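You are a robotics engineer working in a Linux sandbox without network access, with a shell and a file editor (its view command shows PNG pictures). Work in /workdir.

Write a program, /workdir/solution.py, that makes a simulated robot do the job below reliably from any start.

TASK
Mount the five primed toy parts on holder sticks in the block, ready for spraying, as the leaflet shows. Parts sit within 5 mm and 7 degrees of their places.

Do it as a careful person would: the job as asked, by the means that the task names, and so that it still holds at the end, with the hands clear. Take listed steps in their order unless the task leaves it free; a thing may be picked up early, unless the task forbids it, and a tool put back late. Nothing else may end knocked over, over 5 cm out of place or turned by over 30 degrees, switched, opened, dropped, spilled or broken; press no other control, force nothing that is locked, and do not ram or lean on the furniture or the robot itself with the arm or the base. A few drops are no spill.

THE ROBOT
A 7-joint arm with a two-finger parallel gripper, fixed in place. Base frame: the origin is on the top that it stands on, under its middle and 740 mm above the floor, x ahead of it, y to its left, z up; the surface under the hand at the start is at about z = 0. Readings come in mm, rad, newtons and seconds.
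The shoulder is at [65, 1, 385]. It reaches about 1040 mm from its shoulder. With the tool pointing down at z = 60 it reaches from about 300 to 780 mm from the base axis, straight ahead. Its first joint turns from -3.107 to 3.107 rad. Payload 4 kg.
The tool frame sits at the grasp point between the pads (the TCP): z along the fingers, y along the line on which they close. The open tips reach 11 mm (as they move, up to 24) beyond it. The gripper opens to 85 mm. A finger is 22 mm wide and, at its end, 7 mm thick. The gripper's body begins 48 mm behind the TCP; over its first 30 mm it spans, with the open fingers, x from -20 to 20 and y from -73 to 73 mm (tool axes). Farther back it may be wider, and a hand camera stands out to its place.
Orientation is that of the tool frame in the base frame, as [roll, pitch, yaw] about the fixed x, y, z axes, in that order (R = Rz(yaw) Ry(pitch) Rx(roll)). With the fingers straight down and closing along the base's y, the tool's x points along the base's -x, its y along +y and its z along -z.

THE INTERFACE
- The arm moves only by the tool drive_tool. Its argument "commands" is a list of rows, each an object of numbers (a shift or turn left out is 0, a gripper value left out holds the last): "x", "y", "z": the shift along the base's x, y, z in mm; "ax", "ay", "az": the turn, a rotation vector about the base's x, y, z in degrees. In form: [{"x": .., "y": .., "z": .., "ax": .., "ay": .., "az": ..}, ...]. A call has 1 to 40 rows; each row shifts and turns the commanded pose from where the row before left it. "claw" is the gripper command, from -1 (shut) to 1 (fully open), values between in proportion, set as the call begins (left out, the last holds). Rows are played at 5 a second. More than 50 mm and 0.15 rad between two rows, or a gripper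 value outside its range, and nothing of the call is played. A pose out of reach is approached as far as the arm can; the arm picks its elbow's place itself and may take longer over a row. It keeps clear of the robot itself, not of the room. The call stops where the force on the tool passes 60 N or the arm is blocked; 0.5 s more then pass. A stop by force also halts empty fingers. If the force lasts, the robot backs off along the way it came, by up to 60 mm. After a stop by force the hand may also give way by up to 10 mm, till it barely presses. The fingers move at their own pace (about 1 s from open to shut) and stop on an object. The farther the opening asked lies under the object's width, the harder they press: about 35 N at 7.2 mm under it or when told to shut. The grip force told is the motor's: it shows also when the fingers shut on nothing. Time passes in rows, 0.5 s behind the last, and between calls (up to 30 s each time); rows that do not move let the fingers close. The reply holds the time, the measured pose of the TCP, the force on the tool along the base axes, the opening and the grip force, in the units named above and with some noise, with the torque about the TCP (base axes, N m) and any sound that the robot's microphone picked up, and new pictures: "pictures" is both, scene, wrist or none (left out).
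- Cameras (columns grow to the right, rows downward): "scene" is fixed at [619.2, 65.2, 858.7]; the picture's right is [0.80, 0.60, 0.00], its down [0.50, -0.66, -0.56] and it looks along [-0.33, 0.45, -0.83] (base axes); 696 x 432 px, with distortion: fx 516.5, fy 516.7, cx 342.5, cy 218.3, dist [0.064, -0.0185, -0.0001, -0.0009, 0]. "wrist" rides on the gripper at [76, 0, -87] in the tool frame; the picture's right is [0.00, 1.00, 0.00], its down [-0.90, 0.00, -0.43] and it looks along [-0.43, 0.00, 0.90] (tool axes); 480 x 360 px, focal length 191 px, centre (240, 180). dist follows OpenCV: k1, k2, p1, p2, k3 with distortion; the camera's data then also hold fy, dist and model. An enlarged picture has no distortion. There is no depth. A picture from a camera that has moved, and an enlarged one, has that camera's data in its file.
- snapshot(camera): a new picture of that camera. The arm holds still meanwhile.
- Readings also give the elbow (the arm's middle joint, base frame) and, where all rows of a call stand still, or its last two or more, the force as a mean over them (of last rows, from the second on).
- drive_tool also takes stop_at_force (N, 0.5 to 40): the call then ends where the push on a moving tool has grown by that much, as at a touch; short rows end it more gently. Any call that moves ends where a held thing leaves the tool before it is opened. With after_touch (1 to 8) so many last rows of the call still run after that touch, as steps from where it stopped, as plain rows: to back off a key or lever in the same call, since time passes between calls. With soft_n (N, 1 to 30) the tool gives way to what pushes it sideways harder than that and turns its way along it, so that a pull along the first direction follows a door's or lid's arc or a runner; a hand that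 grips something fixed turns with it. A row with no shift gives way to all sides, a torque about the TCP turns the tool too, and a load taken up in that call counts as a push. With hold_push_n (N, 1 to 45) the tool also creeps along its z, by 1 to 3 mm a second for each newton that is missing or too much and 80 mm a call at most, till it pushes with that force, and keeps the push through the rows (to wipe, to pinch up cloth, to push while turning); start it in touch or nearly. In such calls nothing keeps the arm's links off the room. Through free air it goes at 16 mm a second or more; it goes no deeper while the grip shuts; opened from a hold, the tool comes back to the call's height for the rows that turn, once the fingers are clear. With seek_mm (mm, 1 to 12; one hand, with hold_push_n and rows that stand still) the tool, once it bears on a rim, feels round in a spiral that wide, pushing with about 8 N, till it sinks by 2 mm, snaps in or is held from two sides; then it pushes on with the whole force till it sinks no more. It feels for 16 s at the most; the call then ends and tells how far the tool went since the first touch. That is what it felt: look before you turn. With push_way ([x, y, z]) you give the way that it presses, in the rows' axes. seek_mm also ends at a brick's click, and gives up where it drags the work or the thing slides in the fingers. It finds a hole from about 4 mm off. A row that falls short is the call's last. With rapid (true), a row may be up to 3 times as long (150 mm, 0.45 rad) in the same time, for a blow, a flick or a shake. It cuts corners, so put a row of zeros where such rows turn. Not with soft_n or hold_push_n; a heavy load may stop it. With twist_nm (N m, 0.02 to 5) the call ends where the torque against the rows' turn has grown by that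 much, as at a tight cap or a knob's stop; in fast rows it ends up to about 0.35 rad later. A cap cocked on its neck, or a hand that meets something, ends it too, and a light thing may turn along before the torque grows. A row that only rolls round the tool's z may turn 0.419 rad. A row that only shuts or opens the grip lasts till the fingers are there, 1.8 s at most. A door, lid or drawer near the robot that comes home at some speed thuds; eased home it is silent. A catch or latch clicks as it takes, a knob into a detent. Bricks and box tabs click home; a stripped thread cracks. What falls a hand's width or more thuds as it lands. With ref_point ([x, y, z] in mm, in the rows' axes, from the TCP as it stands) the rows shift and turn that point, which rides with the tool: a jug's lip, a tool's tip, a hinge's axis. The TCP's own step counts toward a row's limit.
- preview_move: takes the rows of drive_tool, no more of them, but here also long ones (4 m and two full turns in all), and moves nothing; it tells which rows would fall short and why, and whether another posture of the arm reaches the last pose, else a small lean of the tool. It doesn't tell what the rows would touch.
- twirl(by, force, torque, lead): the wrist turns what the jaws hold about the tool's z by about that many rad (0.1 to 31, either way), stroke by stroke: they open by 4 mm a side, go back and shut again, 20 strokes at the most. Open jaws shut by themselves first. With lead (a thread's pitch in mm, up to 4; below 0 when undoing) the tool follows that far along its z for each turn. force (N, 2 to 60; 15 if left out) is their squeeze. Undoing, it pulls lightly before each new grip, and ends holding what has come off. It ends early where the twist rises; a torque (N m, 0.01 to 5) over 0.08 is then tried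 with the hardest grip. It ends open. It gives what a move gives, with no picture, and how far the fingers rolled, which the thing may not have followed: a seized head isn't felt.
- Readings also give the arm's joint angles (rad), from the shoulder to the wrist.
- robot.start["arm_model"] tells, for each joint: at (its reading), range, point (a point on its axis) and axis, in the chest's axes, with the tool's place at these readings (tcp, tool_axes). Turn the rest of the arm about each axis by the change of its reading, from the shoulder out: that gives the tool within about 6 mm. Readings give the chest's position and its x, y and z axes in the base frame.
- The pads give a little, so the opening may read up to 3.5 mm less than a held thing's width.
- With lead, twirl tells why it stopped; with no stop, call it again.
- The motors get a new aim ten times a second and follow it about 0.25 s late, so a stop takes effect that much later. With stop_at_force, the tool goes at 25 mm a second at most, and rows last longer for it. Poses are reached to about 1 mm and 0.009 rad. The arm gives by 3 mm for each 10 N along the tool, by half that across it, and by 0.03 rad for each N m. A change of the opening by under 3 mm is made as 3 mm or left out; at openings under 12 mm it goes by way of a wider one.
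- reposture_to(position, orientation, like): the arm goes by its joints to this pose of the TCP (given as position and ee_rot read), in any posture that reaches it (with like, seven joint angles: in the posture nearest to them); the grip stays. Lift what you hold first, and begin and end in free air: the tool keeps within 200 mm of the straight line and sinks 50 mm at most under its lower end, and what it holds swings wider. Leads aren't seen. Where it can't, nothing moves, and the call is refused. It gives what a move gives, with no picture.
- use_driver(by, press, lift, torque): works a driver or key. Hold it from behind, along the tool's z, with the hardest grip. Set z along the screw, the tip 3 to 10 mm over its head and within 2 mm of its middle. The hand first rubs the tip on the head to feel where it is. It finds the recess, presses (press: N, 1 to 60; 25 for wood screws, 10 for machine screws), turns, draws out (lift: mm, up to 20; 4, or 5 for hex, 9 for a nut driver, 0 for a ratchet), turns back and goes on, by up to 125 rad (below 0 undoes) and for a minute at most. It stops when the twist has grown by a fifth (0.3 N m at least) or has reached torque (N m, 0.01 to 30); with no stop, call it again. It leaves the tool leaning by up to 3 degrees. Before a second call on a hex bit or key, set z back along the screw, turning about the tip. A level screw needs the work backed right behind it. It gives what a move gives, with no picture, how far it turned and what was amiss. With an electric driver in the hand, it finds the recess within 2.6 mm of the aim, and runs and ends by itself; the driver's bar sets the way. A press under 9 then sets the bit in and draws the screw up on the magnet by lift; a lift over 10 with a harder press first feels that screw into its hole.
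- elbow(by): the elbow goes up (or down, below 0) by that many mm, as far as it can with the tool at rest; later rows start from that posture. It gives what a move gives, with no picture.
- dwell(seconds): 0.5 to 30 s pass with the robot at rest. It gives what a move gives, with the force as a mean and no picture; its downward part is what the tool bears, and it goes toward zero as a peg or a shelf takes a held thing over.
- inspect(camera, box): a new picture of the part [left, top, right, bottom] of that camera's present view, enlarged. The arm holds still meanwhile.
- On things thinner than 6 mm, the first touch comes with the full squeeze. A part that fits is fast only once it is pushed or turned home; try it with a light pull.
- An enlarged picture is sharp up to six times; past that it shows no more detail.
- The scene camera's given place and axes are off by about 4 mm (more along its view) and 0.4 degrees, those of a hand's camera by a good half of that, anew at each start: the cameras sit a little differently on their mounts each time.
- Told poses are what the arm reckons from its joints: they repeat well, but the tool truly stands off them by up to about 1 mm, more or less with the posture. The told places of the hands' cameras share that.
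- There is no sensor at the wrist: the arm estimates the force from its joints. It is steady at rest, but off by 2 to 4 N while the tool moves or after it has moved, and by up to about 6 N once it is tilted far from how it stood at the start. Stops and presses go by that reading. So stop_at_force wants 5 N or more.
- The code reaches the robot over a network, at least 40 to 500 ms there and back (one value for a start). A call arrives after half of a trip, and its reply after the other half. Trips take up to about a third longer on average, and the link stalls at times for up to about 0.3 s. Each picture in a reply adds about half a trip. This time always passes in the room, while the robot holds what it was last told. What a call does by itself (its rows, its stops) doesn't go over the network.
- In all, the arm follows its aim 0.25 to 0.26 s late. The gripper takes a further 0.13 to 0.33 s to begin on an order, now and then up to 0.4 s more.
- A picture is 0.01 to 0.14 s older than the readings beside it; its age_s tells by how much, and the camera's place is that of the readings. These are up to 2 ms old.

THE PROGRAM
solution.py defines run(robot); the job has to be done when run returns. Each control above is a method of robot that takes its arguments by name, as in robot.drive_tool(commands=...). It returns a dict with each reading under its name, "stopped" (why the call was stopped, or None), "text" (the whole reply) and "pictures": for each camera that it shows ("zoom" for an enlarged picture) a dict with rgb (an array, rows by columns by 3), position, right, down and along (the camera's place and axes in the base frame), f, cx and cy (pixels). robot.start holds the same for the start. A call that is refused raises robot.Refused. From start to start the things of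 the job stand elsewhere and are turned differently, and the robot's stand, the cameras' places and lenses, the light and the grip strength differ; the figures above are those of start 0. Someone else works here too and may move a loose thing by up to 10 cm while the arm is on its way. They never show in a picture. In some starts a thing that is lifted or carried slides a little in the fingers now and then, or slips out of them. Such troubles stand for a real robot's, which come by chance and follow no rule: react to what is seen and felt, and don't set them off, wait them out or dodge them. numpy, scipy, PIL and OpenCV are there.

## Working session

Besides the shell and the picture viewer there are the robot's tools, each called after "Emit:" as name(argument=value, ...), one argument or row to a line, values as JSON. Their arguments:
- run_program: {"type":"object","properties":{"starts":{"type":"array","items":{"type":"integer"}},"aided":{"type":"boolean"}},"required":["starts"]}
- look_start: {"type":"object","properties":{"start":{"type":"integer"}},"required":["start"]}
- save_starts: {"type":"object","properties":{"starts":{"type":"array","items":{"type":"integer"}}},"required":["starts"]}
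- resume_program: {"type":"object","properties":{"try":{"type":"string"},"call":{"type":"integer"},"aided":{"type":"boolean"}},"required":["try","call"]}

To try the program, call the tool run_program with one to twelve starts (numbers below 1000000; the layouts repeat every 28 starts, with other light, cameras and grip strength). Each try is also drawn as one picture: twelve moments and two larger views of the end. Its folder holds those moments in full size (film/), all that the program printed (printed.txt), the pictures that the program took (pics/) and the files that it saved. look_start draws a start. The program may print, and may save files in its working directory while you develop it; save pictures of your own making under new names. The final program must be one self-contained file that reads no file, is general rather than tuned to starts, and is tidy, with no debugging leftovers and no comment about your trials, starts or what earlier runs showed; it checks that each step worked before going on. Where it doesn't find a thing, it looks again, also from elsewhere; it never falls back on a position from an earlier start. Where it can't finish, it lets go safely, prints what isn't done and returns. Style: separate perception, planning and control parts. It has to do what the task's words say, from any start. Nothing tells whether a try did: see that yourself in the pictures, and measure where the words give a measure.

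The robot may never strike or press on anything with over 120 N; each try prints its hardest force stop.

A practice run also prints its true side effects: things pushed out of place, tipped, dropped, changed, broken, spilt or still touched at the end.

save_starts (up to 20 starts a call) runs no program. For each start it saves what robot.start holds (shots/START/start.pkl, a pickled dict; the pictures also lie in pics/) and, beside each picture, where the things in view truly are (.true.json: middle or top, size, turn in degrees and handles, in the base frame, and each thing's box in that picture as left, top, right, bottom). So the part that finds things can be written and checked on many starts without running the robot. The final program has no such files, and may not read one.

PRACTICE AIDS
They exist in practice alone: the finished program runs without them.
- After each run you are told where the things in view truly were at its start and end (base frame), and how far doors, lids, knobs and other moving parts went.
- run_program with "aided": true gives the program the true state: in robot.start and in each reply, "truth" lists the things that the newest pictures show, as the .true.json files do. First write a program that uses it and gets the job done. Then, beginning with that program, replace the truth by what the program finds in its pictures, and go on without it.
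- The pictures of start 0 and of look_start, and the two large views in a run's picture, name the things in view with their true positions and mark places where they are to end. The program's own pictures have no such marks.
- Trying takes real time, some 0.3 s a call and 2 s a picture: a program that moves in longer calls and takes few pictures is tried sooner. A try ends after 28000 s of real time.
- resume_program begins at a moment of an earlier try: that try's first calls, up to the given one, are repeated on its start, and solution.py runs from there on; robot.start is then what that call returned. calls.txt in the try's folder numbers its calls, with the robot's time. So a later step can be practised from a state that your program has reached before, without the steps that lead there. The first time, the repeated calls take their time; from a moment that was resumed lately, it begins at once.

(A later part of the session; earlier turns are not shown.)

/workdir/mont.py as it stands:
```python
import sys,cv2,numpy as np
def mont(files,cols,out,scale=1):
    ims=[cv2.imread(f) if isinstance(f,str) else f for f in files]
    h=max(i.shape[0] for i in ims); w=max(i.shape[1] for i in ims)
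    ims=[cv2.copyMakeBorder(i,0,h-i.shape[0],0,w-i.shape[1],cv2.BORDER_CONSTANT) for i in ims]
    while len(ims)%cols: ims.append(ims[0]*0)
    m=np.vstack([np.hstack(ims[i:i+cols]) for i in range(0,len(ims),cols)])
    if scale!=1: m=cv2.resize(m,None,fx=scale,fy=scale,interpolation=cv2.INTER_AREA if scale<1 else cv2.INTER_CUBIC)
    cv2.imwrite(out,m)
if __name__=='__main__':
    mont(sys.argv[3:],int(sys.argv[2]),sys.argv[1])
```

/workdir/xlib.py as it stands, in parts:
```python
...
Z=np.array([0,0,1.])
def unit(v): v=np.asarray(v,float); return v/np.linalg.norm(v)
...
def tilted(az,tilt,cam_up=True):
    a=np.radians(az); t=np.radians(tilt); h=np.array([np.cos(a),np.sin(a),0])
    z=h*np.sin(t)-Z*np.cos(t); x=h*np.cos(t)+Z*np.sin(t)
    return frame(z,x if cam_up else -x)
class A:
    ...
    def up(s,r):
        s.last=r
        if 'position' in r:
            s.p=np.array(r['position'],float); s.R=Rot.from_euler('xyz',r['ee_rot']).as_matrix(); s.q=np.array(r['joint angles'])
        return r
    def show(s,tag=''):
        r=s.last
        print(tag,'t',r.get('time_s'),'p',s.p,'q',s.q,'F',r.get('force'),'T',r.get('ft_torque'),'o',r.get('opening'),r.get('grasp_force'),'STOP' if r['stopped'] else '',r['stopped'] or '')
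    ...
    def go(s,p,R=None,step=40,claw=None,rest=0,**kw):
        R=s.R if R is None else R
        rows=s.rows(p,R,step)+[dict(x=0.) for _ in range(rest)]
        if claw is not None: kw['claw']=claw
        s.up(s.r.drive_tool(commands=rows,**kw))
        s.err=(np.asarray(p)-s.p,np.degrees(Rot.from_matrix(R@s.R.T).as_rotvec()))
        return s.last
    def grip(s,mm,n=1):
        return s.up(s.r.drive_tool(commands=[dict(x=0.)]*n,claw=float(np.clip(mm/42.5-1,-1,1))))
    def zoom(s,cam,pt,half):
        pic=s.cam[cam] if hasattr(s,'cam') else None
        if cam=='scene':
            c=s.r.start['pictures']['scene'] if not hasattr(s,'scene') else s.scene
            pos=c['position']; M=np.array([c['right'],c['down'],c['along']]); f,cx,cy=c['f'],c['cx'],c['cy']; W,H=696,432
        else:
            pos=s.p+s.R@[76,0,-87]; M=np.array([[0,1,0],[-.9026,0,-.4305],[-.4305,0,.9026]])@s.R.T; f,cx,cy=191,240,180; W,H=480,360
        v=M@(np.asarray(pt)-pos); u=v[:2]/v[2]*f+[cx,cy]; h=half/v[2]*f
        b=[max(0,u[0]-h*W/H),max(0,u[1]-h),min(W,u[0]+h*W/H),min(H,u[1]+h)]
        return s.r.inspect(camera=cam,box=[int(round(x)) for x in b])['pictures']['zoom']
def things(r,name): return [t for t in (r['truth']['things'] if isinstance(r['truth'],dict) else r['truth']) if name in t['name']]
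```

Emit:
run_program(
  starts=[16],
  aided=true,
)

```text
start 16: the program ran to its end; ended at 16 s after 12 calls; force stops 0; side effects: none; picture: runs/005_start16/film.png
truly, at the start (base frame, mm): stick block middle [353.0, 433.0, 32.0], turned 90.0 degrees; long holder stick middle [481.0, 222.0, 25.0], turned 180.0 degrees; long holder stick middle [385.0, 223.0, 25.0], turned 180.0 degrees; long holder stick middle [289.0, 224.0, 25.0], turned 180.0 degrees; short holder stick middle [433.0, 242.0, 25.0], turned 180.0 degrees; short holder stick middle [337.0, 242.0, 25.0], turned 180.0 degrees; primed toy head middle [480.0, 463.0, 34.0], turned -31.0 degrees; primed toy head middle [377.0, 608.0, 34.0], turned 58.0 degrees; primed toy head middle [272.0, 697.0, 34.0], turned 131.0 degrees; primed toy body middle [254.0, 424.0, 37.0], turned -38.0 degrees; primed toy body middle [357.0, 728.0, 37.0], turned 71.0 degrees; work board middle [383.0, 433.0, 12.0], turned 90.0 degrees; spraying stand leaflet middle [91.0, 479.0, 133.0], turned 95.0 degrees
truly, at the end (base frame, mm): stick block middle [353.0, 433.0, 32.0], turned 90.0 degrees; long holder stick middle [481.0, 222.0, 25.0], turned 180.0 degrees; long holder stick middle [385.0, 223.0, 25.0], turned 180.0 degrees; long holder stick middle [289.0, 224.0, 25.0], turned 180.0 degrees; short holder stick middle [433.0, 242.0, 25.0], turned 180.0 degrees; short holder stick middle [337.0, 242.0, 25.0], turned 180.0 degrees; primed toy head middle [480.0, 463.0, 34.0], turned -31.0 degrees; primed toy head middle [377.0, 608.0, 34.0], turned 58.0 degrees; primed toy head middle [272.0, 697.0, 34.0], turned 131.0 degrees; primed toy body middle [254.0, 424.0, 37.0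], turned -38.0 degrees; primed toy body middle [357.0, 728.0, 37.0], turned 71.0 degrees; work board middle [383.0, 433.0, 12.0], turned 90.0 degrees; spraying stand leaflet middle [91.0, 479.0, 133.0], turned 95.0 degrees
 [[1.0, 0.0, 0.0], [0.0, 1.0, 0.0], [0.0, 0.0, 1.0]]
over t 6.1 p [353.  455.7 174.2] q [ 0.74  1.47 -1.55  0.91  1.44  2.05  3.06] F [1.9, 1.2, -1.2] T [-0.1, 0.02, -0.07] o 85.1 0.0  
(array([ 0.  ,  8.45, -3.44]), array([-0.69,  0.19, -0.08]))
over t 10.8 p [385.4 255.4  84.5] q [ 0.25  1.46 -1.32  1.61  1.35  1.74  2.88] F [-0.8, -1.4, 1.3] T [0.36, -0.16, 0.06] o 85.1 0.0  
(array([-0.4 , -1.26, -0.74]), array([-0.29, -0.08,  0.28]))
over t 15.2 p [432.8 271.8  83.3] q [ 0.27  1.47 -1.3   1.44  1.39  1.76  3.04] F [-0.5, -1.0, 1.0] T [0.28, -0.09, 0.0] o 85.1 0.0  
(array([0.2 , 1.34, 0.46]), array([ 0.11,  0.29, -0.36]))
[{'name': 'stick block', 'centre': [353.0, 433.0, 32.0], 'size': [210.0, 90.0, 40.0], 'yaw': 90.0, 'tilt': 0, 'foot_top_z': [12.0, 52.0]}, {'name': 'long holder stick', 'centre': [481.0, 222.0, 25.0], 'size': [18.0, 18.0, 120.0], 'yaw': 180.0, 'tilt': 90, 'foot_top_z': [14.0, 36.0]}, {'name': 'long holder stick', 'centre': [385.0, 223.0, 25.0], 'size': [18.0, 18.0, 120.0], 'yaw': 180.0, 'tilt': 90, 'foot_top_z': [14.0, 36.0]}, {'name': 'long holder stick', 'centre': [289.0, 224.0, 25.0], 'size': [18.0, 18.0, 120.0], 'yaw': 180.0, 'tilt': 90, 'foot_top_z': [14.0, 36.0]}, {'name': 'short holder stick', 'centre': [433.0, 242.0, 25.0], 'size': [18.0, 18.0, 82.0], 'yaw': 180.0, 'tilt': 90, 'foot_top_z': [14.0, 36.0]}, {'name': 'short holder stick', 'centre': [337.0, 242.0, 25.0], 'size': [18.0, 18.0, 82.0], 'yaw': 180.0, 'tilt': 90, 'foot_top_z': [14.0, 36.0]}, {'name': 'primed toy head', 'centre': [480.0, 463.0, 34.0], 'size': [45.0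, 45.0, 44.0], 'yaw': -31.0, 'tilt': 0, 'foot_top_z': [12.0, 56.0]}, {'name': 'primed toy head', 'centre': [377.0, 608.0, 34.0], 'size': [45.0, 45.0, 44.0], 'yaw': 58.0, 'tilt': 0, 'foot_top_z': [12.0, 56.0]}, {'name': 'primed toy head', 'centre': [272.0, 697.0, 34.0], 'size': [45.0, 45.0, 44.0], 'yaw': 131.0, 'tilt': 0, 'foot_top_z': [12.0, 56.0]}, {'name': 'primed toy body', 'centre': [254.0, 424.0, 37.0], 'size': [41.0, 41.0, 49.0], 'yaw': -38.0, 'tilt': 0, 'foot_top_z': [12.0, 61.0]}, {'name': 'primed toy body', 'centre': [357.0, 728.0, 37.0], 'size': [41.0, 41.0, 49.0], 'yaw': 71.0, 'tilt': 0, 'foot_top_z': [12.0, 61.0]}, {'name': 'work board', 'centre': [383.0, 433.0, 12.0], 'size': [680.0, 290.0, 24.0], 'yaw': 90.0, 'tilt': 0, 'foot_top_z': [0.0, 24.0]}, {'name': 'spraying stand leaflet', 'centre': [91.0, 479.0, 133.0], 'size': [420.0, 193.0, 265.0], 'yaw': 95.0, 'tilt': 0, 'foot_top_z': [0.0, 265.0]}]
```

```bash
cd /workdir; cut -c1-250 runs/005_start16/printed.txt | head -24; ls runs/005_start16/pics/*.png; python3 mont.py my/a.png 2 runs/005_start16/pics/0*_zoom.png
```

```text
/workdir/runs/005_start16 ['.link', 'solution.py', 'printed.txt', 'pics']
[{'name': 'stick block', 'centre': [353.0, 433.0, 32.0], 'size': [210.0, 90.0, 40.0], 'yaw': 90.0, 'tilt': 0, 'foot_top_z': [12.0, 52.0]}, {'name': 'long holder stick', 'centre': [481.0, 222.0, 25.0], 'size': [18.0, 18.0, 120.0], 'yaw': 180.0, 'tilt'
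 t 3.5 p [418.1 263.2 294.6] q [-0.09  1.19 -1.79  1.66  1.17  1.73  3.06] F [1.8, -0.5, 1.2] T [0.27, 0.37, -0.05] o 85.1 0.1  
(array([-0.5,  0. , -0.1]), array([-0.34, -0.03,  0.07]))
time_s: 3.5
position: [418.1, 263.2, 294.6]
ee_rot: [3.141, 0.006, -1.572]
force: [1.8, -0.5, 1.2]
ft_torque: [0.27, 0.37, -0.05]
opening: 85.1
grasp_force: 0.1
joint angles: [-0.086, 1.192, -1.787, 1.662, 1.169, 1.731, 3.058]
elbow: [445.9, -46.0, 546.0]
joints allow a turn about the tool's z of: [6.283, 0.0]
chest position: [0.2, 0.0, 385.0]
chest axes: [[1.0, 0.0, 0.0], [0.0, 1.0, 0.0], [0.0, 0.0, 1.0]]
over t 6.1 p [353.  455.7 174.2] q [ 0.74  1.47 -1.55  0.91  1.44  2.05  3.06] F [1.9, 1.2, -1.2] T [-0.1, 0.02, -0.07] o 85.1 0.0  
(array([ 0.  ,  8.45, -3.44]), array([-0.69,  0.19, -0.08]))
over t 10.8 p [385.4 255.4  84.5] q [ 0.25  1.46 -1.32  1.61  1.35  1.74  2.88] F [-0.8, -1.4, 1.3] T [0.36, -0.16, 0.06] o 85.1 0.0  
(array([-0.4 , -1.26, -0.74]), array([-0.29, -0.08,  0.28]))
over t 15.2 p [432.8 271.8  83.3] q [ 0.27  1.47 -1.3   1.44  1.39  1.76  3.04] F [-0.5, -1.0, 1.0] T [0.28, -0.09, 0.0] o 85.1 0.0  
(array([0.2 , 1.34, 0.46]), array([ 0.11,  0.29, -0.36]))
[{'name': 'stick block', 'centre': [353.0, 433.0, 32.0], 'size': [210.0, 90.0, 40.0], 'yaw': 90.0, 'tilt': 0, 'foot_top_z': [12.0, 52.0]}, {'name': 'long holder stick', 'centre': [481.0, 222.0, 25.0], 'size': [18.0, 18.0, 120.0], 'yaw': 180.0, 'tilt'
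runs/005_start16/pics/000_scene.png
runs/005_start16/pics/000_wrist.png
runs/005_start16/pics/002_scene.png
runs/005_start16/pics/002_wrist.png
runs/005_start16/pics/003_zoom.png
runs/005_start16/pics/004_zoom.png
runs/005_start16/pics/005_zoom.png
runs/005_start16/pics/006_scene.png
runs/005_start16/pics/006_wrist.png
runs/005_start16/pics/007_zoom.png
runs/005_start16/pics/008_zoom.png
runs/005_start16/pics/009_zoom.png
runs/005_start16/pics/010_zoom.png
runs/005_start16/pics/011_scene.png
runs/005_start16/pics/011_wrist.png
runs/005_start16/pics/012_zoom.png
```

View /workdir/my/a.png

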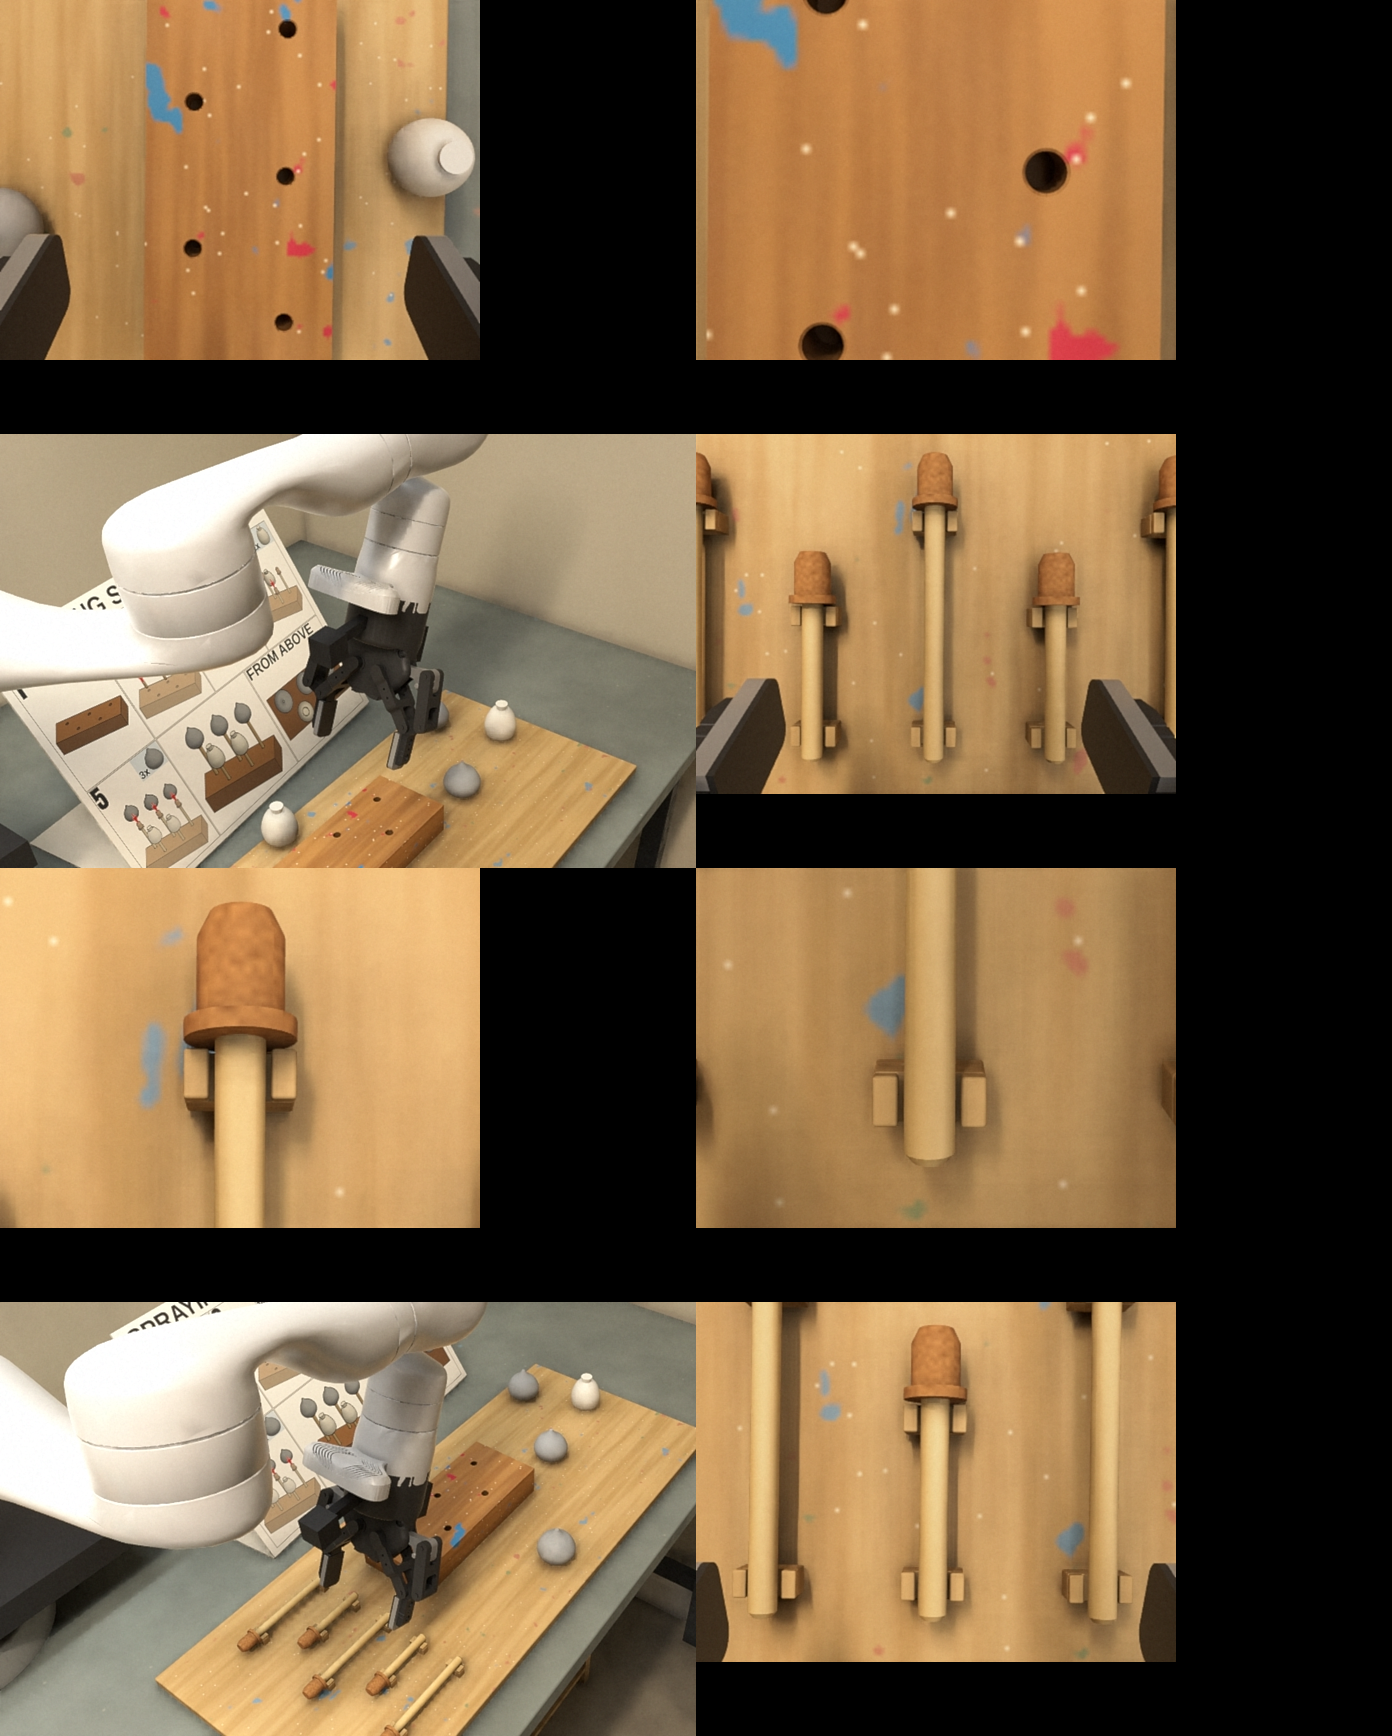

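```bash
cd /workdir; cat > solution.py <<'E'
import sys; sys.path.insert(0,'/workdir')
from xlib import *
def run(robot):
    a=A(robot)
    c=robot.start['pictures']['scene']
    P=np.array([420,300,200.])
    def rep(p,R,like=None):
        kw=dict(position=[float(x) for x in p],orientation=[float(x) for x in Rot.from_matrix(R).as_euler('xyz')])
        if like is not None: kw['like']=like
        a.up(robot.reposture_to(**kw)); a.show('rep'); print(a.last['text'])
    v=unit(P+[0,0,100]-c['position'])
    # seen along tool y
    y=v; z=unit(-Z-y*(-Z@y)); R=np.column_stack([np.cross(y,z),y,z])
    print(R)
    rep(P,R); 
    pickle.dump((a.p,a.R,a.zoom('scene',a.p-a.R[:,2]*110,150)),open('side.pkl','wb'))
    R2=np.column_stack([-v,np.cross(z,-v),z])
    rep(P,R2)
    for o in (85,55,40,25,8):
        a.grip(o,8); a.show('grip')
        pickle.dump((a.p,a.R,a.zoom('scene',a.p-a.R[:,2]*(110 if o==85 else 40),150 if o==85 else 80)),open(f'front{o}.pkl','wb'))
    a.grip(85,5)
    H=np.array(things(robot.start,'head')[0]['centre']); B=np.array(things(robot.start,'body')[1]['centre'])
    R=tilted(60,40,False)
    rep(H+[0,0,150],R)
    a.go(H+[0,0,30]-R[:,2]*20,R,rest=2); a.show()
    pickle.dump(a.zoom('wrist',H,30),open('head.pkl','wb'))
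    a.go(H+[0,0,150],R)
    R=tilted(70,40,False)
    a.go(B+[0,0,150],R)
    a.go(B+[0,0,30]-R[:,2]*20,R,rest=2); a.show()
    pickle.dump(a.zoom('wrist',B,32),open('body.pkl','wb'))
E
```

```text
(no output)
```

Emit:
run_program(
  starts=[16],
  aided=true,
)

```text
start 16: the program ran to its end; ended at 56 s after 21 calls; force stops 0; side effects: none; picture: runs/006_start16/film.png
truly, at the start (base frame, mm): stick block middle [353.0, 433.0, 32.0], turned 90.0 degrees; long holder stick middle [481.0, 222.0, 25.0], turned 180.0 degrees; long holder stick middle [385.0, 223.0, 25.0], turned 180.0 degrees; long holder stick middle [289.0, 224.0, 25.0], turned 180.0 degrees; short holder stick middle [433.0, 242.0, 25.0], turned 180.0 degrees; short holder stick middle [337.0, 242.0, 25.0], turned 180.0 degrees; primed toy head middle [480.0, 463.0, 34.0], turned -31.0 degrees; primed toy head middle [377.0, 608.0, 34.0], turned 58.0 degrees; primed toy head middle [272.0, 697.0, 34.0], turned 131.0 degrees; primed toy body middle [254.0, 424.0, 37.0], turned -38.0 degrees; primed toy body middle [357.0, 728.0, 37.0], turned 71.0 degrees; work board middle [383.0, 433.0, 12.0], turned 90.0 degrees; spraying stand leaflet middle [91.0, 479.0, 133.0], turned 95.0 degrees
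truly, at the end (base frame, mm): stick block middle [353.0, 433.0, 32.0], turned 90.0 degrees; long holder stick middle [481.0, 222.0, 25.0], turned 180.0 degrees; long holder stick middle [385.0, 223.0, 25.0], turned 180.0 degrees; long holder stick middle [289.0, 224.0, 25.0], turned 180.0 degrees; short holder stick middle [433.0, 242.0, 25.0], turned 180.0 degrees; short holder stick middle [337.0, 242.0, 25.0], turned 180.0 degrees; primed toy head middle [480.0, 463.0, 34.0], turned -31.0 degrees; primed toy head middle [377.0, 608.0, 34.0], turned 58.0 degrees; primed toy head middle [272.0, 697.0, 34.0], turned 131.0 degrees; primed toy body middle [254.0, 424.0, 37.0], turned -38.0 degrees; primed toy body middle [357.0, 728.0, 37.0], turned 71.0 degrees; work board middle [383.0, 433.0, 12.0], turned 90.0 degrees; spraying stand leaflet middle [91.0, 479.0, 133.0], turned 95.0 degrees
[[-0.69 -0.58  0.45]
 [-0.73  0.54 -0.42]
 [ 0.   -0.61 -0.79]]
rep t 2.7 p [419.6 299.8 199.6] q [1.09 0.76 0.   1.71 0.75 1.03 2.35] F [1.4, -0.3, 1.1] T [0.13, 0.12, -0.03] o 85.1 0.0  
time_s: 2.7
position: [419.6, 299.8, 199.6]
ee_rot: [-2.482, -0.005, -2.327]
force: [1.4, -0.3, 1.1]
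ft_torque: [0.13, 0.12, -0.03]
opening: 85.1
grasp_force: 0.0
joint angles: [1.091, 0.757, 0.0, 1.712, 0.754, 1.033, 2.347]
elbow: [198.0, 253.8, 689.9]
chest position: [0.2, 0.0, 385.0]
chest axes: [[1.0, 0.0, 0.0], [0.0, 1.0, 0.0], [0.0, 0.0, 1.0]]
rep t 14.5 p [420.2 299.9 200.3] q [ 1.79  1.17  1.33  1.75 -0.57  0.93 -1.19] F [0.7, 0.9, 1.8] T [0.16, 0.05, 0.02] o 85.1 0.0  
time_s: 14.5
position: [420.2, 299.9, 200.3]
ee_rot: [-3.138, -0.656, -0.754]
force: [0.7, 0.9, 1.8]
ft_torque: [0.16, 0.05, 0.02]
opening: 85.1
grasp_force: 0.0
joint angles: [1.787, 1.173, 1.326, 1.751, -0.574, 0.932, -1.19]
elbow: [-14.2, 382.9, 541.8]
chest position: [0.2, 0.0, 385.0]
chest axes: [[1.0, 0.0, 0.0], [0.0, 1.0, 0.0], [0.0, 0.0, 1.0]]
grip t 16.9 p [419.6 300.1 200.1] q [ 1.79  1.18  1.33  1.75 -0.57  0.93 -1.19] F [0.7, 0.9, 2.4] T [0.22, 0.13, -0.08] o 85.1 0.0  
grip t 20.5 p [419.6 300.1 200. ] q [ 1.79  1.18  1.33  1.75 -0.57  0.93 -1.19] F [0.8, 0.9, 2.4] T [0.21, 0.14, -0.07] o 55.1 0.1  
grip t 23.8 p [419.6 300.1 200. ] q [ 1.79  1.18  1.33  1.75 -0.57  0.93 -1.19] F [0.7, 0.9, 2.4] T [0.22, 0.14, -0.08] o 40.3 0.1  
grip t 27.2 p [419.6 300.2 200. ] q [ 1.79  1.18  1.33  1.75 -0.57  0.93 -1.19] F [0.7, 0.9, 2.4] T [0.21, 0.13, -0.08] o 25.1 0.0  
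grip t 30.8 p [419.6 300.2 199.9] q [ 1.79  1.18  1.33  1.75 -0.57  0.93 -1.19] F [0.8, 0.9, 2.4] T [0.2, 0.14, -0.08] o 8.4 0.0  
rep t 44.9 p [480.  463.  184.2] q [ 1.05  0.77  0.46  1.92  1.12 -0.51  2.13] F [3.6, 2.9, 0.1] T [-0.19, 0.42, -0.01] o 85.1 0.0  
time_s: 44.9
position: [480.0, 463.0, 184.2]
ee_rot: [-3.136, 0.7, -2.093]
force: [3.6, 2.9, 0.1]
ft_torque: [-0.19, 0.42, -0.01]
opening: 85.1
grasp_force: 0.0
joint angles: [1.049, 0.771, 0.463, 1.922, 1.117, -0.51, 2.129]
elbow: [212.0, 253.0, 685.0]
chest position: [0.2, 0.0, 385.0]
chest axes: [[1.0, 0.0, 0.0], [0.0, 1.0, 0.0], [0.0, 0.0, 1.0]]
 t 46.8 p [473.2 451.9  78.6] q [ 1.07  1.03  0.51  1.95  0.79 -0.73  2.38] F [2.6, 1.7, 1.4] T [-0.11, 0.39, 0.18] o 85.1 0.1  
 t 55.7 p [350.9 716.9  82.7] q [ 1.3   1.13  0.25  1.35  1.36 -0.2   1.66] F [1.7, 0.5, 0.8] T [-0.22, 0.22, 0.01] o 85.1 0.1
```

```bash
cd /workdir; cat > cam.py <<'E'
import numpy as np, cv2, json, pickle
def load(path):
    d=json.load(open(path.replace('.png','.json'))); d={k:(np.array(v) if isinstance(v,list) else v) for k,v in d.items()}
    d['rgb']=cv2.imread(path)[:,:,::-1].copy(); return d
def proj(p,X):
    M=np.array([p['right'],p['down'],p['along']]); v=(np.asarray(X,float)-p['position'])@M.T
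    x=v[...,0]/v[...,2]; y=v[...,1]/v[...,2]
    if 'dist' in p:
        k1,k2,p1,p2,k3=p['dist']; r=x*x+y*y; k=1+k1*r+k2*r*r
        x,y=x*k+2*p1*x*y+p2*(r+2*x*x),y*k+p1*(r+2*y*y)+2*p2*x*y
    return np.stack([x*p['f']+p['cx'],y*p.get('fy',p['f'])+p['cy']],-1)
def ray(p,u):
    M=np.array([p['right'],p['down'],p['along']])
    if 'dist' in p:
        K=np.array([[p['f'],0,p['cx']],[0,p['fy'],p['cy']],[0,0,1]]); x,y=cv2.undistortPoints(np.array([[u]],float),K,p['dist'])[0,0]
    else: x,y=(u[0]-p['cx'])/p['f'],(u[1]-p['cy'])/p['f']
    d=np.array([x,y,1])@M; return d/np.linalg.norm(d)
def plane(p,o,ex,ey,xr,yr,s,grid=10):
    xs=np.arange(xr[0],xr[1],1/s); ys=np.arange(yr[0],yr[1],1/s)
    X=o+xs[None,:,None]*ex+ys[:,None,None]*ey
    u=proj(p,X).astype(np.float32)-0.5
    im=cv2.remap(p['rgb'][:,:,::-1],u[...,0],u[...,1],cv2.INTER_CUBIC).copy()
    if grid:
        ov=im.copy()
        for x in range(int(np.ceil(xr[0]/grid))*grid,xr[1],grid):
            c=int((x-xr[0])*s); cv2.line(ov,(c,0),(c,len(ys)),(255,255,0) if x%(5*grid)==0 else (0,255,0),1)
            if x%(2*grid)==0: cv2.putText(im,str(x),(c+1,10),0,.33,(255,0,0)); cv2.putText(ov,str(x),(c+1,10),0,.33,(255,0,0))
        for y in range(int(np.ceil(yr[0]/grid))*grid,yr[1],grid):
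            c=int((y-yr[0])*s); cv2.line(ov,(0,c),(len(xs),c),(255,255,0) if y%(5*grid)==0 else (0,255,0),1)
            if y%(2*grid)==0: cv2.putText(im,str(y),(0,c-1),0,.33,(255,0,0)); cv2.putText(ov,str(y),(0,c-1),0,.33,(255,0,0))
        im=cv2.addWeighted(im,.7,ov,.3,0)
    return im
E
python3 -c "
from cam import *; from mont import mont
d='runs/006_start16/'
def g(im): return (255*(im/255.)**.6).astype(np.uint8)
p,R,pic=pickle.load(open(d+'side.pkl','rb')); pic['rgb']=g(pic['rgb']); a=plane(pic,p,R[:,0],R[:,2],(-90,130),(-260,40),2.6)
p,R,pic=pickle.load(open(d+'front85.pkl','rb')); pic['rgb']=g(pic['rgb']);b=plane(pic,p,R[:,1],R[:,2],(-110,110),(-260,40),2.6)
mont([a,b],2,'my/a.png')
L=[]
for o in (55,40,25,8):
    p,R,pic=pickle.load(open(d+f'front{o}.pkl','rb')); pic['rgb']=g(pic['rgb']);L.append(plane(pic,p,R[:,1],R[:,2],(-80,80),(-110,35),3.5))
mont(L,2,'my/b.png')
mont([pickle.load(open(d+f,'rb'))['rgb'][:,:,::-1] for f in ('head.pkl','body.pkl')],2,'my/c.png')
"
```

```text
(no output)
```

View /workdir/my/a.png

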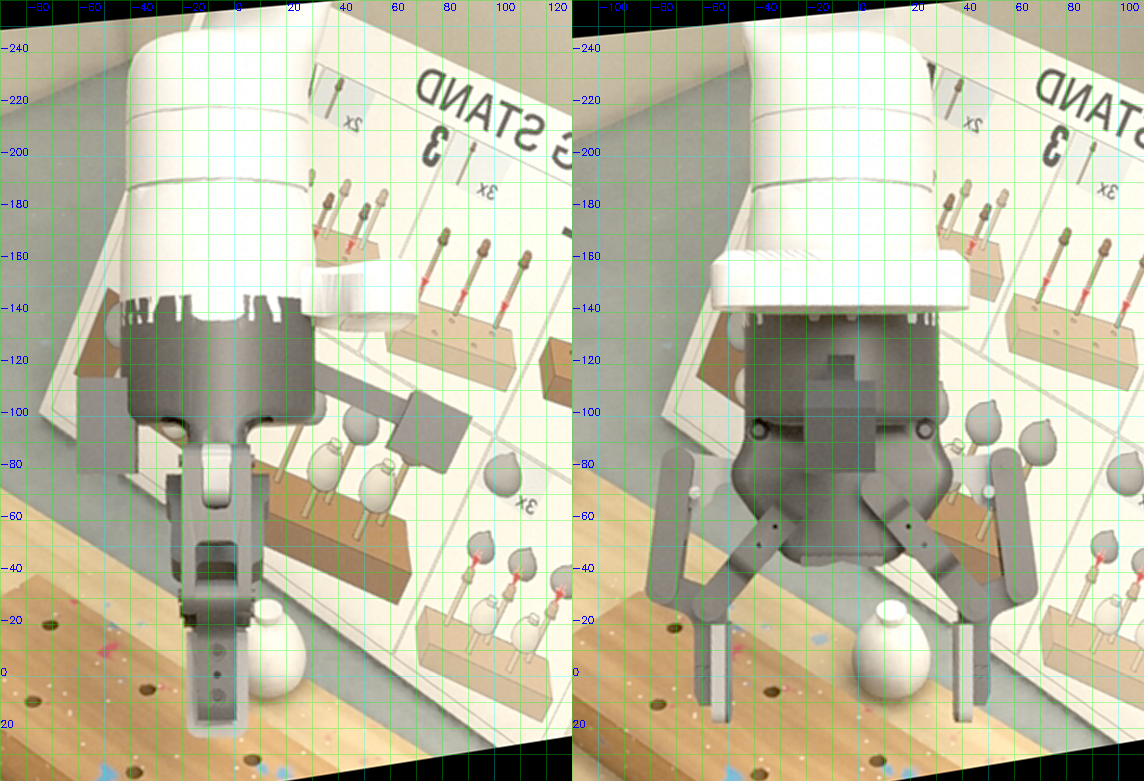

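View /workdir/my/b.png

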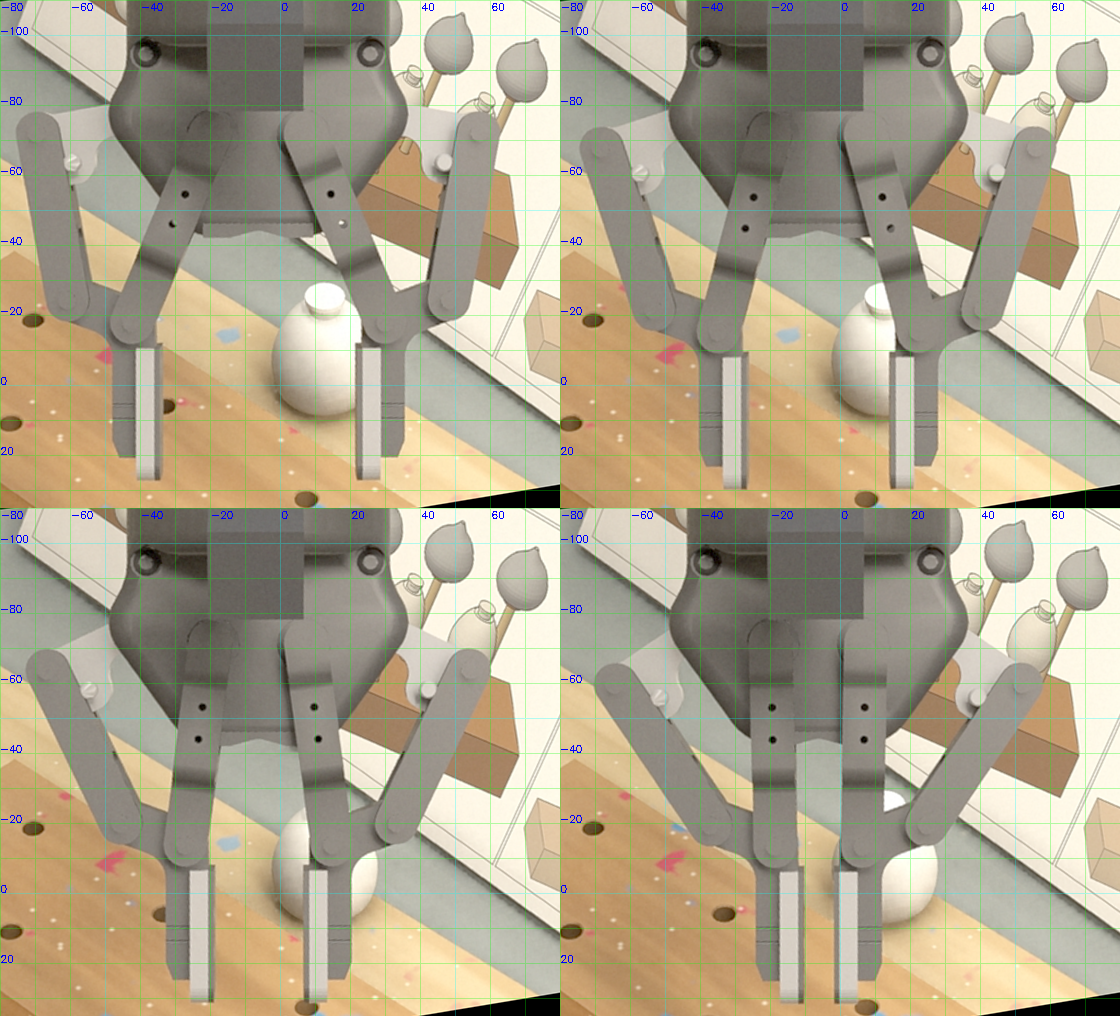

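View /workdir/my/c.png

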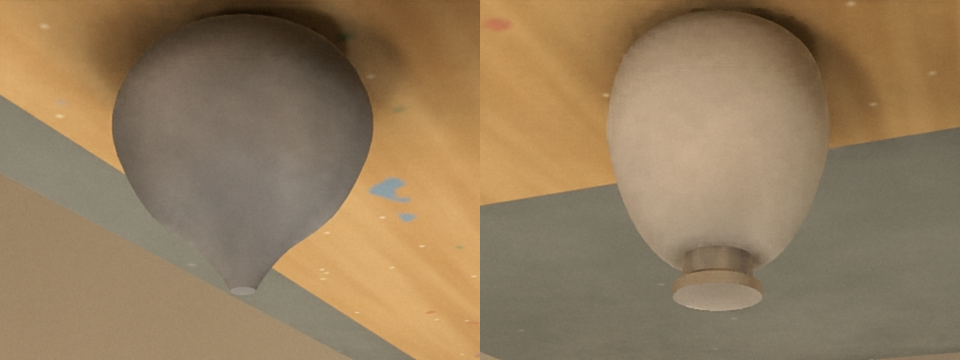

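```bash
cd /workdir; python3 -c "
from cam import *; from mont import mont
d='runs/005_start16/pics/'
ex=np.array([1.,0,0]);ey=np.array([0,1.,0])
o=np.array([385,223,25.])
a=plane(load(d+'008_zoom.png'),o,ex,ey,(-16,16),(-66,-15),12,2)
b=plane(load(d+'009_zoom.png'),o,ex,ey,(-16,16),(15,66),12,2)
c=plane(load(d+'012_zoom.png'),np.array([433,242,25.]),ex,ey,(-20,20),(-48,48),6.4,2)
mont([a,b,c],3,'my/a.png')
p=load(d+'003_zoom.png'); g=cv2.cvtColor(p['rgb'],cv2.COLOR_RGB2GRAY)
n,l,st,ce=cv2.connectedComponentsWithStats((g<85).astype(np.uint8))
for s,c in zip(st,ce):
    if 100<s[4]<600:
        r=ray(p,c+.5); t=(52-p['position'][2])/r[2]; print(p['position']+r*t, 2*np.sqrt(s[4]/np.pi)*t*(r@p['along'])/p['f'])
"
cat > prof.py <<'E'
from cam import *; from mont import mont
d='runs/006_start16/'
out=[]
for f,c in (('head.pkl',(480,463)),('body.pkl',(357,728))):
    p=pickle.load(open(d+f,'rb')); im=p['rgb'][:,:,::-1].copy()
    m=np.full(im.shape[:2],cv2.GC_BGD,np.uint8)
    if f[0]=='h':
        pts=np.array([(243,14),(290,20),(335,42),(365,80),(373,125),(362,175),(333,218),(290,252),(268,272),(255,291),(243,295),(231,291),(215,268),(190,245),(155,218),(125,175),(112,125),(122,78),(155,42),(195,20)])
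    else:
        pts=np.array([(718,10),(765,15),(800,35),(822,75),(829,125),(822,175),(803,220),(778,255),(755,268),(762,295),(745,308),(718,311),(690,308),(672,295),(682,268),(660,255),(634,220),(615,175),(608,125),(614,75),(635,35),(670,15)])-[480,0]
    k=np.zeros_like(m); cv2.fillPoly(k,[pts],1)
    m[cv2.dilate(k,np.ones((15,15)))>0]=cv2.GC_PR_BGD; m[k>0]=cv2.GC_PR_FGD; m[cv2.erode(k,np.ones((11,11)))>0]=cv2.GC_FGD
    cv2.grabCut(im,m,None,np.zeros((1,65)),np.zeros((1,65)),5,cv2.GC_INIT_WITH_MASK); m=(m&1)
    ys,xs=np.nonzero(m); mid=(xs.min()+xs.max()+1)/2
    # put the axis under the mask's middle, at the range that gives the stated width
    y=ys[xs==xs.min()].mean(); l=ray(p,(xs.min(),y)); r=ray(p,(xs.max()+1,y)); cen=(l+r)/np.linalg.norm(l+r)
    Rm=22.5 if f[0]=='h' else 20.5
    D=Rm/np.sin(np.arccos(l@r)/2); C=p['position']+cen*D; print(f,'centre',C)
    th=np.linspace(0,2*np.pi,180)
    res=[]
    for z in np.arange(8,66,1.):
        best=0
        for rr in np.arange(.5,25,.1):
            u=proj(p,np.c_[C[0]+rr*np.cos(th),C[1]+rr*np.sin(th),0*th+z]).astype(int)
            if (u<0).any() or (u[:,1]>=360).any() or not m[u[:,1],u[:,0]].all(): break
            best=rr
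        res.append((int(z),round(float(best),1)))
    print([x for x in res if x[1]])
    im[cv2.morphologyEx(m,cv2.MORPH_GRADIENT,np.ones((2,2)))>0]=(0,255,0); out.append(im)
mont(out,2,'my/c.png')
E
python3 prof.py
```

```text
[330.36984961 362.31375534  52.        ] 8.204567574673067
[374.19054128 396.39612833  52.        ] 8.411653273715668
[279.17535863 432.82666591  52.        ] 7.967061221990523
[331.07242731 431.41266901  52.        ] 8.268940823736942
[374.79263705 465.47235385  52.        ] 8.374904735326835
[242.1155808  474.03587742  52.        ] 7.176701543964773
[331.69325179 500.42728724  52.        ] 8.281986718906143
head.pkl centre [479.90405013 464.05887961  23.14486413]
[(8, 10.9), (9, 12.2), (10, 13.5), (11, 14.8), (12, 16.1), (13, 17.3), (14, 18.2), (15, 19.1), (16, 19.7), (17, 20.3), (18, 20.7), (19, 21.1), (20, 21.5), (21, 21.8), (22, 22.0), (23, 22.2), (24, 22.3), (25, 22.3), (26, 22.2), (27, 21.9), (28, 21.6), (29, 21.3), (30, 20.8), (31, 20.4), (32, 19.9), (33, 19.4), (34, 18.9), (35, 18.3), (36, 17.6), (37, 16.9), (38, 16.2), (39, 15.3), (40, 14.3), (41, 12.8), (42, 11.4), (43, 10.4), (44, 9.2), (45, 7.8), (46, 7.0), (47, 6.2), (48, 5.5), (49, 4.5), (50, 3.9), (51, 3.3), (52, 2.5), (53, 1.9)]
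body.pkl centre [356.13638795 727.52439372  26.35648023]
[(8, 9.6), (9, 10.9), (10, 12.1), (11, 13.4), (12, 14.6), (13, 15.6), (14, 16.7), (15, 17.3), (16, 17.9), (17, 18.3), (18, 18.5), (19, 18.7), (20, 18.9), (21, 19.0), (22, 19.2), (23, 19.4), (24, 19.5), (25, 19.5), (26, 19.6), (27, 19.6), (28, 19.7), (29, 19.5), (30, 19.4), (31, 19.3), (32, 19.1), (33, 18.8), (34, 18.6), (35, 18.3), (36, 18.0), (37, 17.6), (38, 17.3), (39, 17.0), (40, 16.6), (41, 16.2), (42, 15.8), (43, 15.4), (44, 14.8), (45, 14.2), (46, 13.6), (47, 13.1), (48, 12.5), (49, 11.7), (50, 11.0), (51, 9.9), (52, 8.5), (53, 6.9), (54, 5.7), (55, 5.5), (56, 5.6), (57, 6.7), (58, 6.9), (59, 6.9), (60, 4.4), (61, 1.3)]
```

View /workdir/my/a.png

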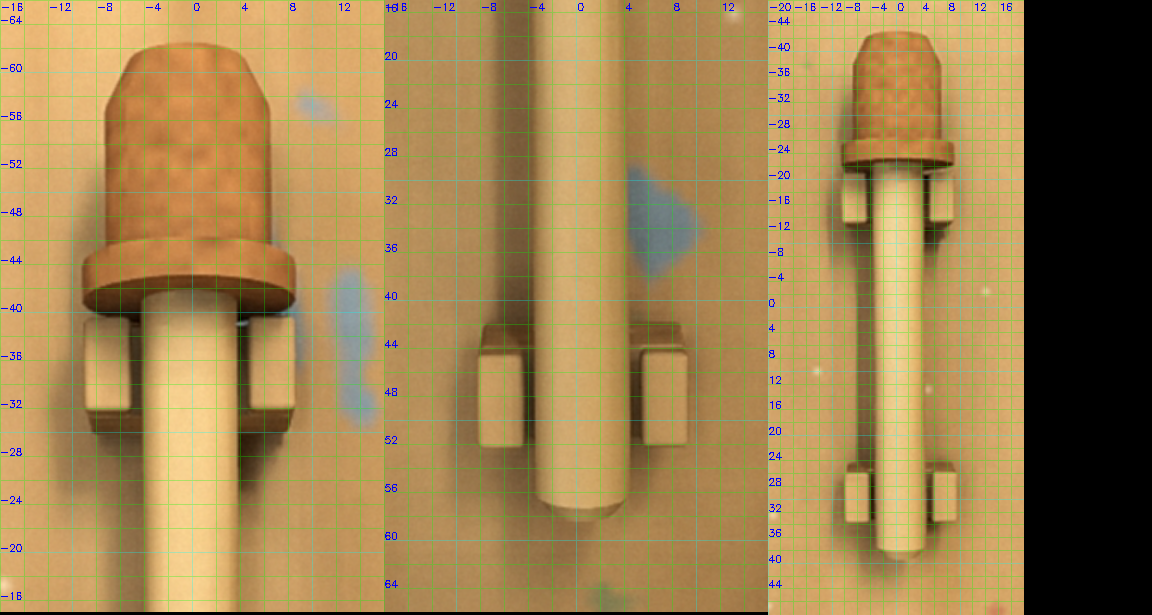

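```bash
cd /workdir; cat > xkin.py <<'E'
import numpy as np
from scipy.spatial.transform import Rotation as Rot
def rz(a):
    c,s=np.cos(a),np.sin(a); o=np.zeros_like(c); return np.stack([np.stack([c,-s,o],-1),np.stack([s,c,o],-1),np.stack([o,o,o+1],-1)],-2)
def ry(a):
    c,s=np.cos(a),np.sin(a); o=np.zeros_like(c); return np.stack([np.stack([c,o,s],-1),np.stack([o,o+1,o],-1),np.stack([-s,o,c],-1)],-2)
LIM=np.array([3.054,2.199,3.054,2.53,3.054,2.042,3.054])
def iks(p,R,psis=np.radians(np.arange(-60,61,15))):
    S=np.array([60,0,384.8]);L1,L2=420.8,314.3
    W=p-309.5*R[:,2]; d=np.linalg.norm(W-S)
    if d>=L1+L2-1: return []
    q4=np.arccos((d*d-L1*L1-L2*L2)/(2*L1*L2)); n=(W-S)/d
    up=np.array([0,0,1.])-n*n[2]; up/=np.linalg.norm(up); sd=np.cross(n,up)
    ca=(L1*L1+d*d-L2*L2)/(2*L1*d); out=[]
    for psi in psis:
        u=n*ca+np.sqrt(1-ca*ca)*(up*np.cos(psi)+sd*np.sin(psi)); f=(W-S-u*L1)/L2
        q1,q2=np.arctan2(u[1],u[0]),np.arccos(u[2])
        if u[:2]@n[:2]<0: q1,q2=np.arctan2(-u[1],-u[0]),-q2
        A=rz(q1)@ry(q2); g=A.T@f; q3=-np.arctan2(g[1],g[0]); M=(A@rz(-q3)@ry(q4)).T@R@rz(np.pi)
        for s in (1,-1):
            q6=s*np.arccos(M[2,2]); q5=-np.arctan2(s*M[1,2],s*M[0,2]); q7=-np.arctan2(s*M[2,1],-s*M[2,0])
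            q=np.array([q1,q2,q3,q4,q5,q6,q7])
            if (abs(q)<LIM-.1).all(): out.append((psi,q))
    return out
def best(p,R,q0):
    s=iks(np.asarray(p,float),R)
    if not s: return None
    return min(s,key=lambda x: 2*x[0]**2+.1*np.abs(x[1]-q0).sum()+3*np.sum(np.maximum(0,abs(x[1])-LIM+.6)**2))[1]
E
cat >> xlib.py <<'E'
from xkin import best
def rep(a,p,R,tag='rep'):
    q=best(p,R,a.q); print('like',q)
    a.up(a.r.reposture_to(position=[float(x) for x in p],orientation=[float(x) for x in Rot.from_matrix(R).as_euler('xyz')],like=[float(x) for x in q])); a.show(tag)
def extra(r):
    keys=('time_s','position','ee_rot','force','ft_torque','opening','grasp_force','joint angles','elbow','chest','joints allow')
    return [l for l in r['text'].split('\n') if not l.startswith(keys)]
E
cat > solution.py <<'E'
import sys; sys.path.insert(0,'/workdir')
from xlib import *
def run(robot):
    a=A(robot)
    def tr(name):
        r=robot.snapshot(camera='scene'); print([(t['centre'],t['tilt'],t['foot_top_z']) for t in things(r,name)])
    L=np.array([385,223,25.]); ax=np.array([0,-1.,0]); tip=L-60*ax
    R=tilted(90,45,True)
    g=68.
    p=tip+g*ax-R[:,2]*20
    a.grip(25,1); a.show()
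    rep(a,p+[0,0,80],R)
    a.go(p+[0,0,20],R,rest=1); a.show(); a.go(p,R,rest=2,step=10); a.show(); print(a.err)
    a.zoom('wrist',tip+g*ax,60)
    a.grip(0,1); a.show('grip'); print(extra(a.last))
    Rg=a.R.copy(); tip_t=Rg.T@(tip-a.p); ax_t=Rg.T@ax
    a.go(a.p+[0,0,100],R,rest=2); a.show(); tr('long')
    hole=np.array([331,433,52.])
    R2=tilted(-20,45,False); print(R2@ax_t)
    rep(a,hole+[0,0,60]-R2@tip_t,R2)
    a.go(hole+[0,0,6]-R2@tip_t,R2,rest=3); a.show(); print(a.err)
    a.zoom('wrist',hole+[0,0,6],20); a.zoom('wrist',hole+[0,0,60],80); a.zoom('scene',hole+[0,0,60],80); tr('long')
    a.go(hole+[0,0,-45]-R2@tip_t,R2,step=3,stop_at_force=8); a.show('in'); print(extra(a.last)); print('tip',a.p+a.R@tip_t)
    a.up(robot.dwell(seconds=.5)); a.show()
    a.zoom('scene',hole+[0,0,60],80); tr('long')
E
```

```text
(no output)
```

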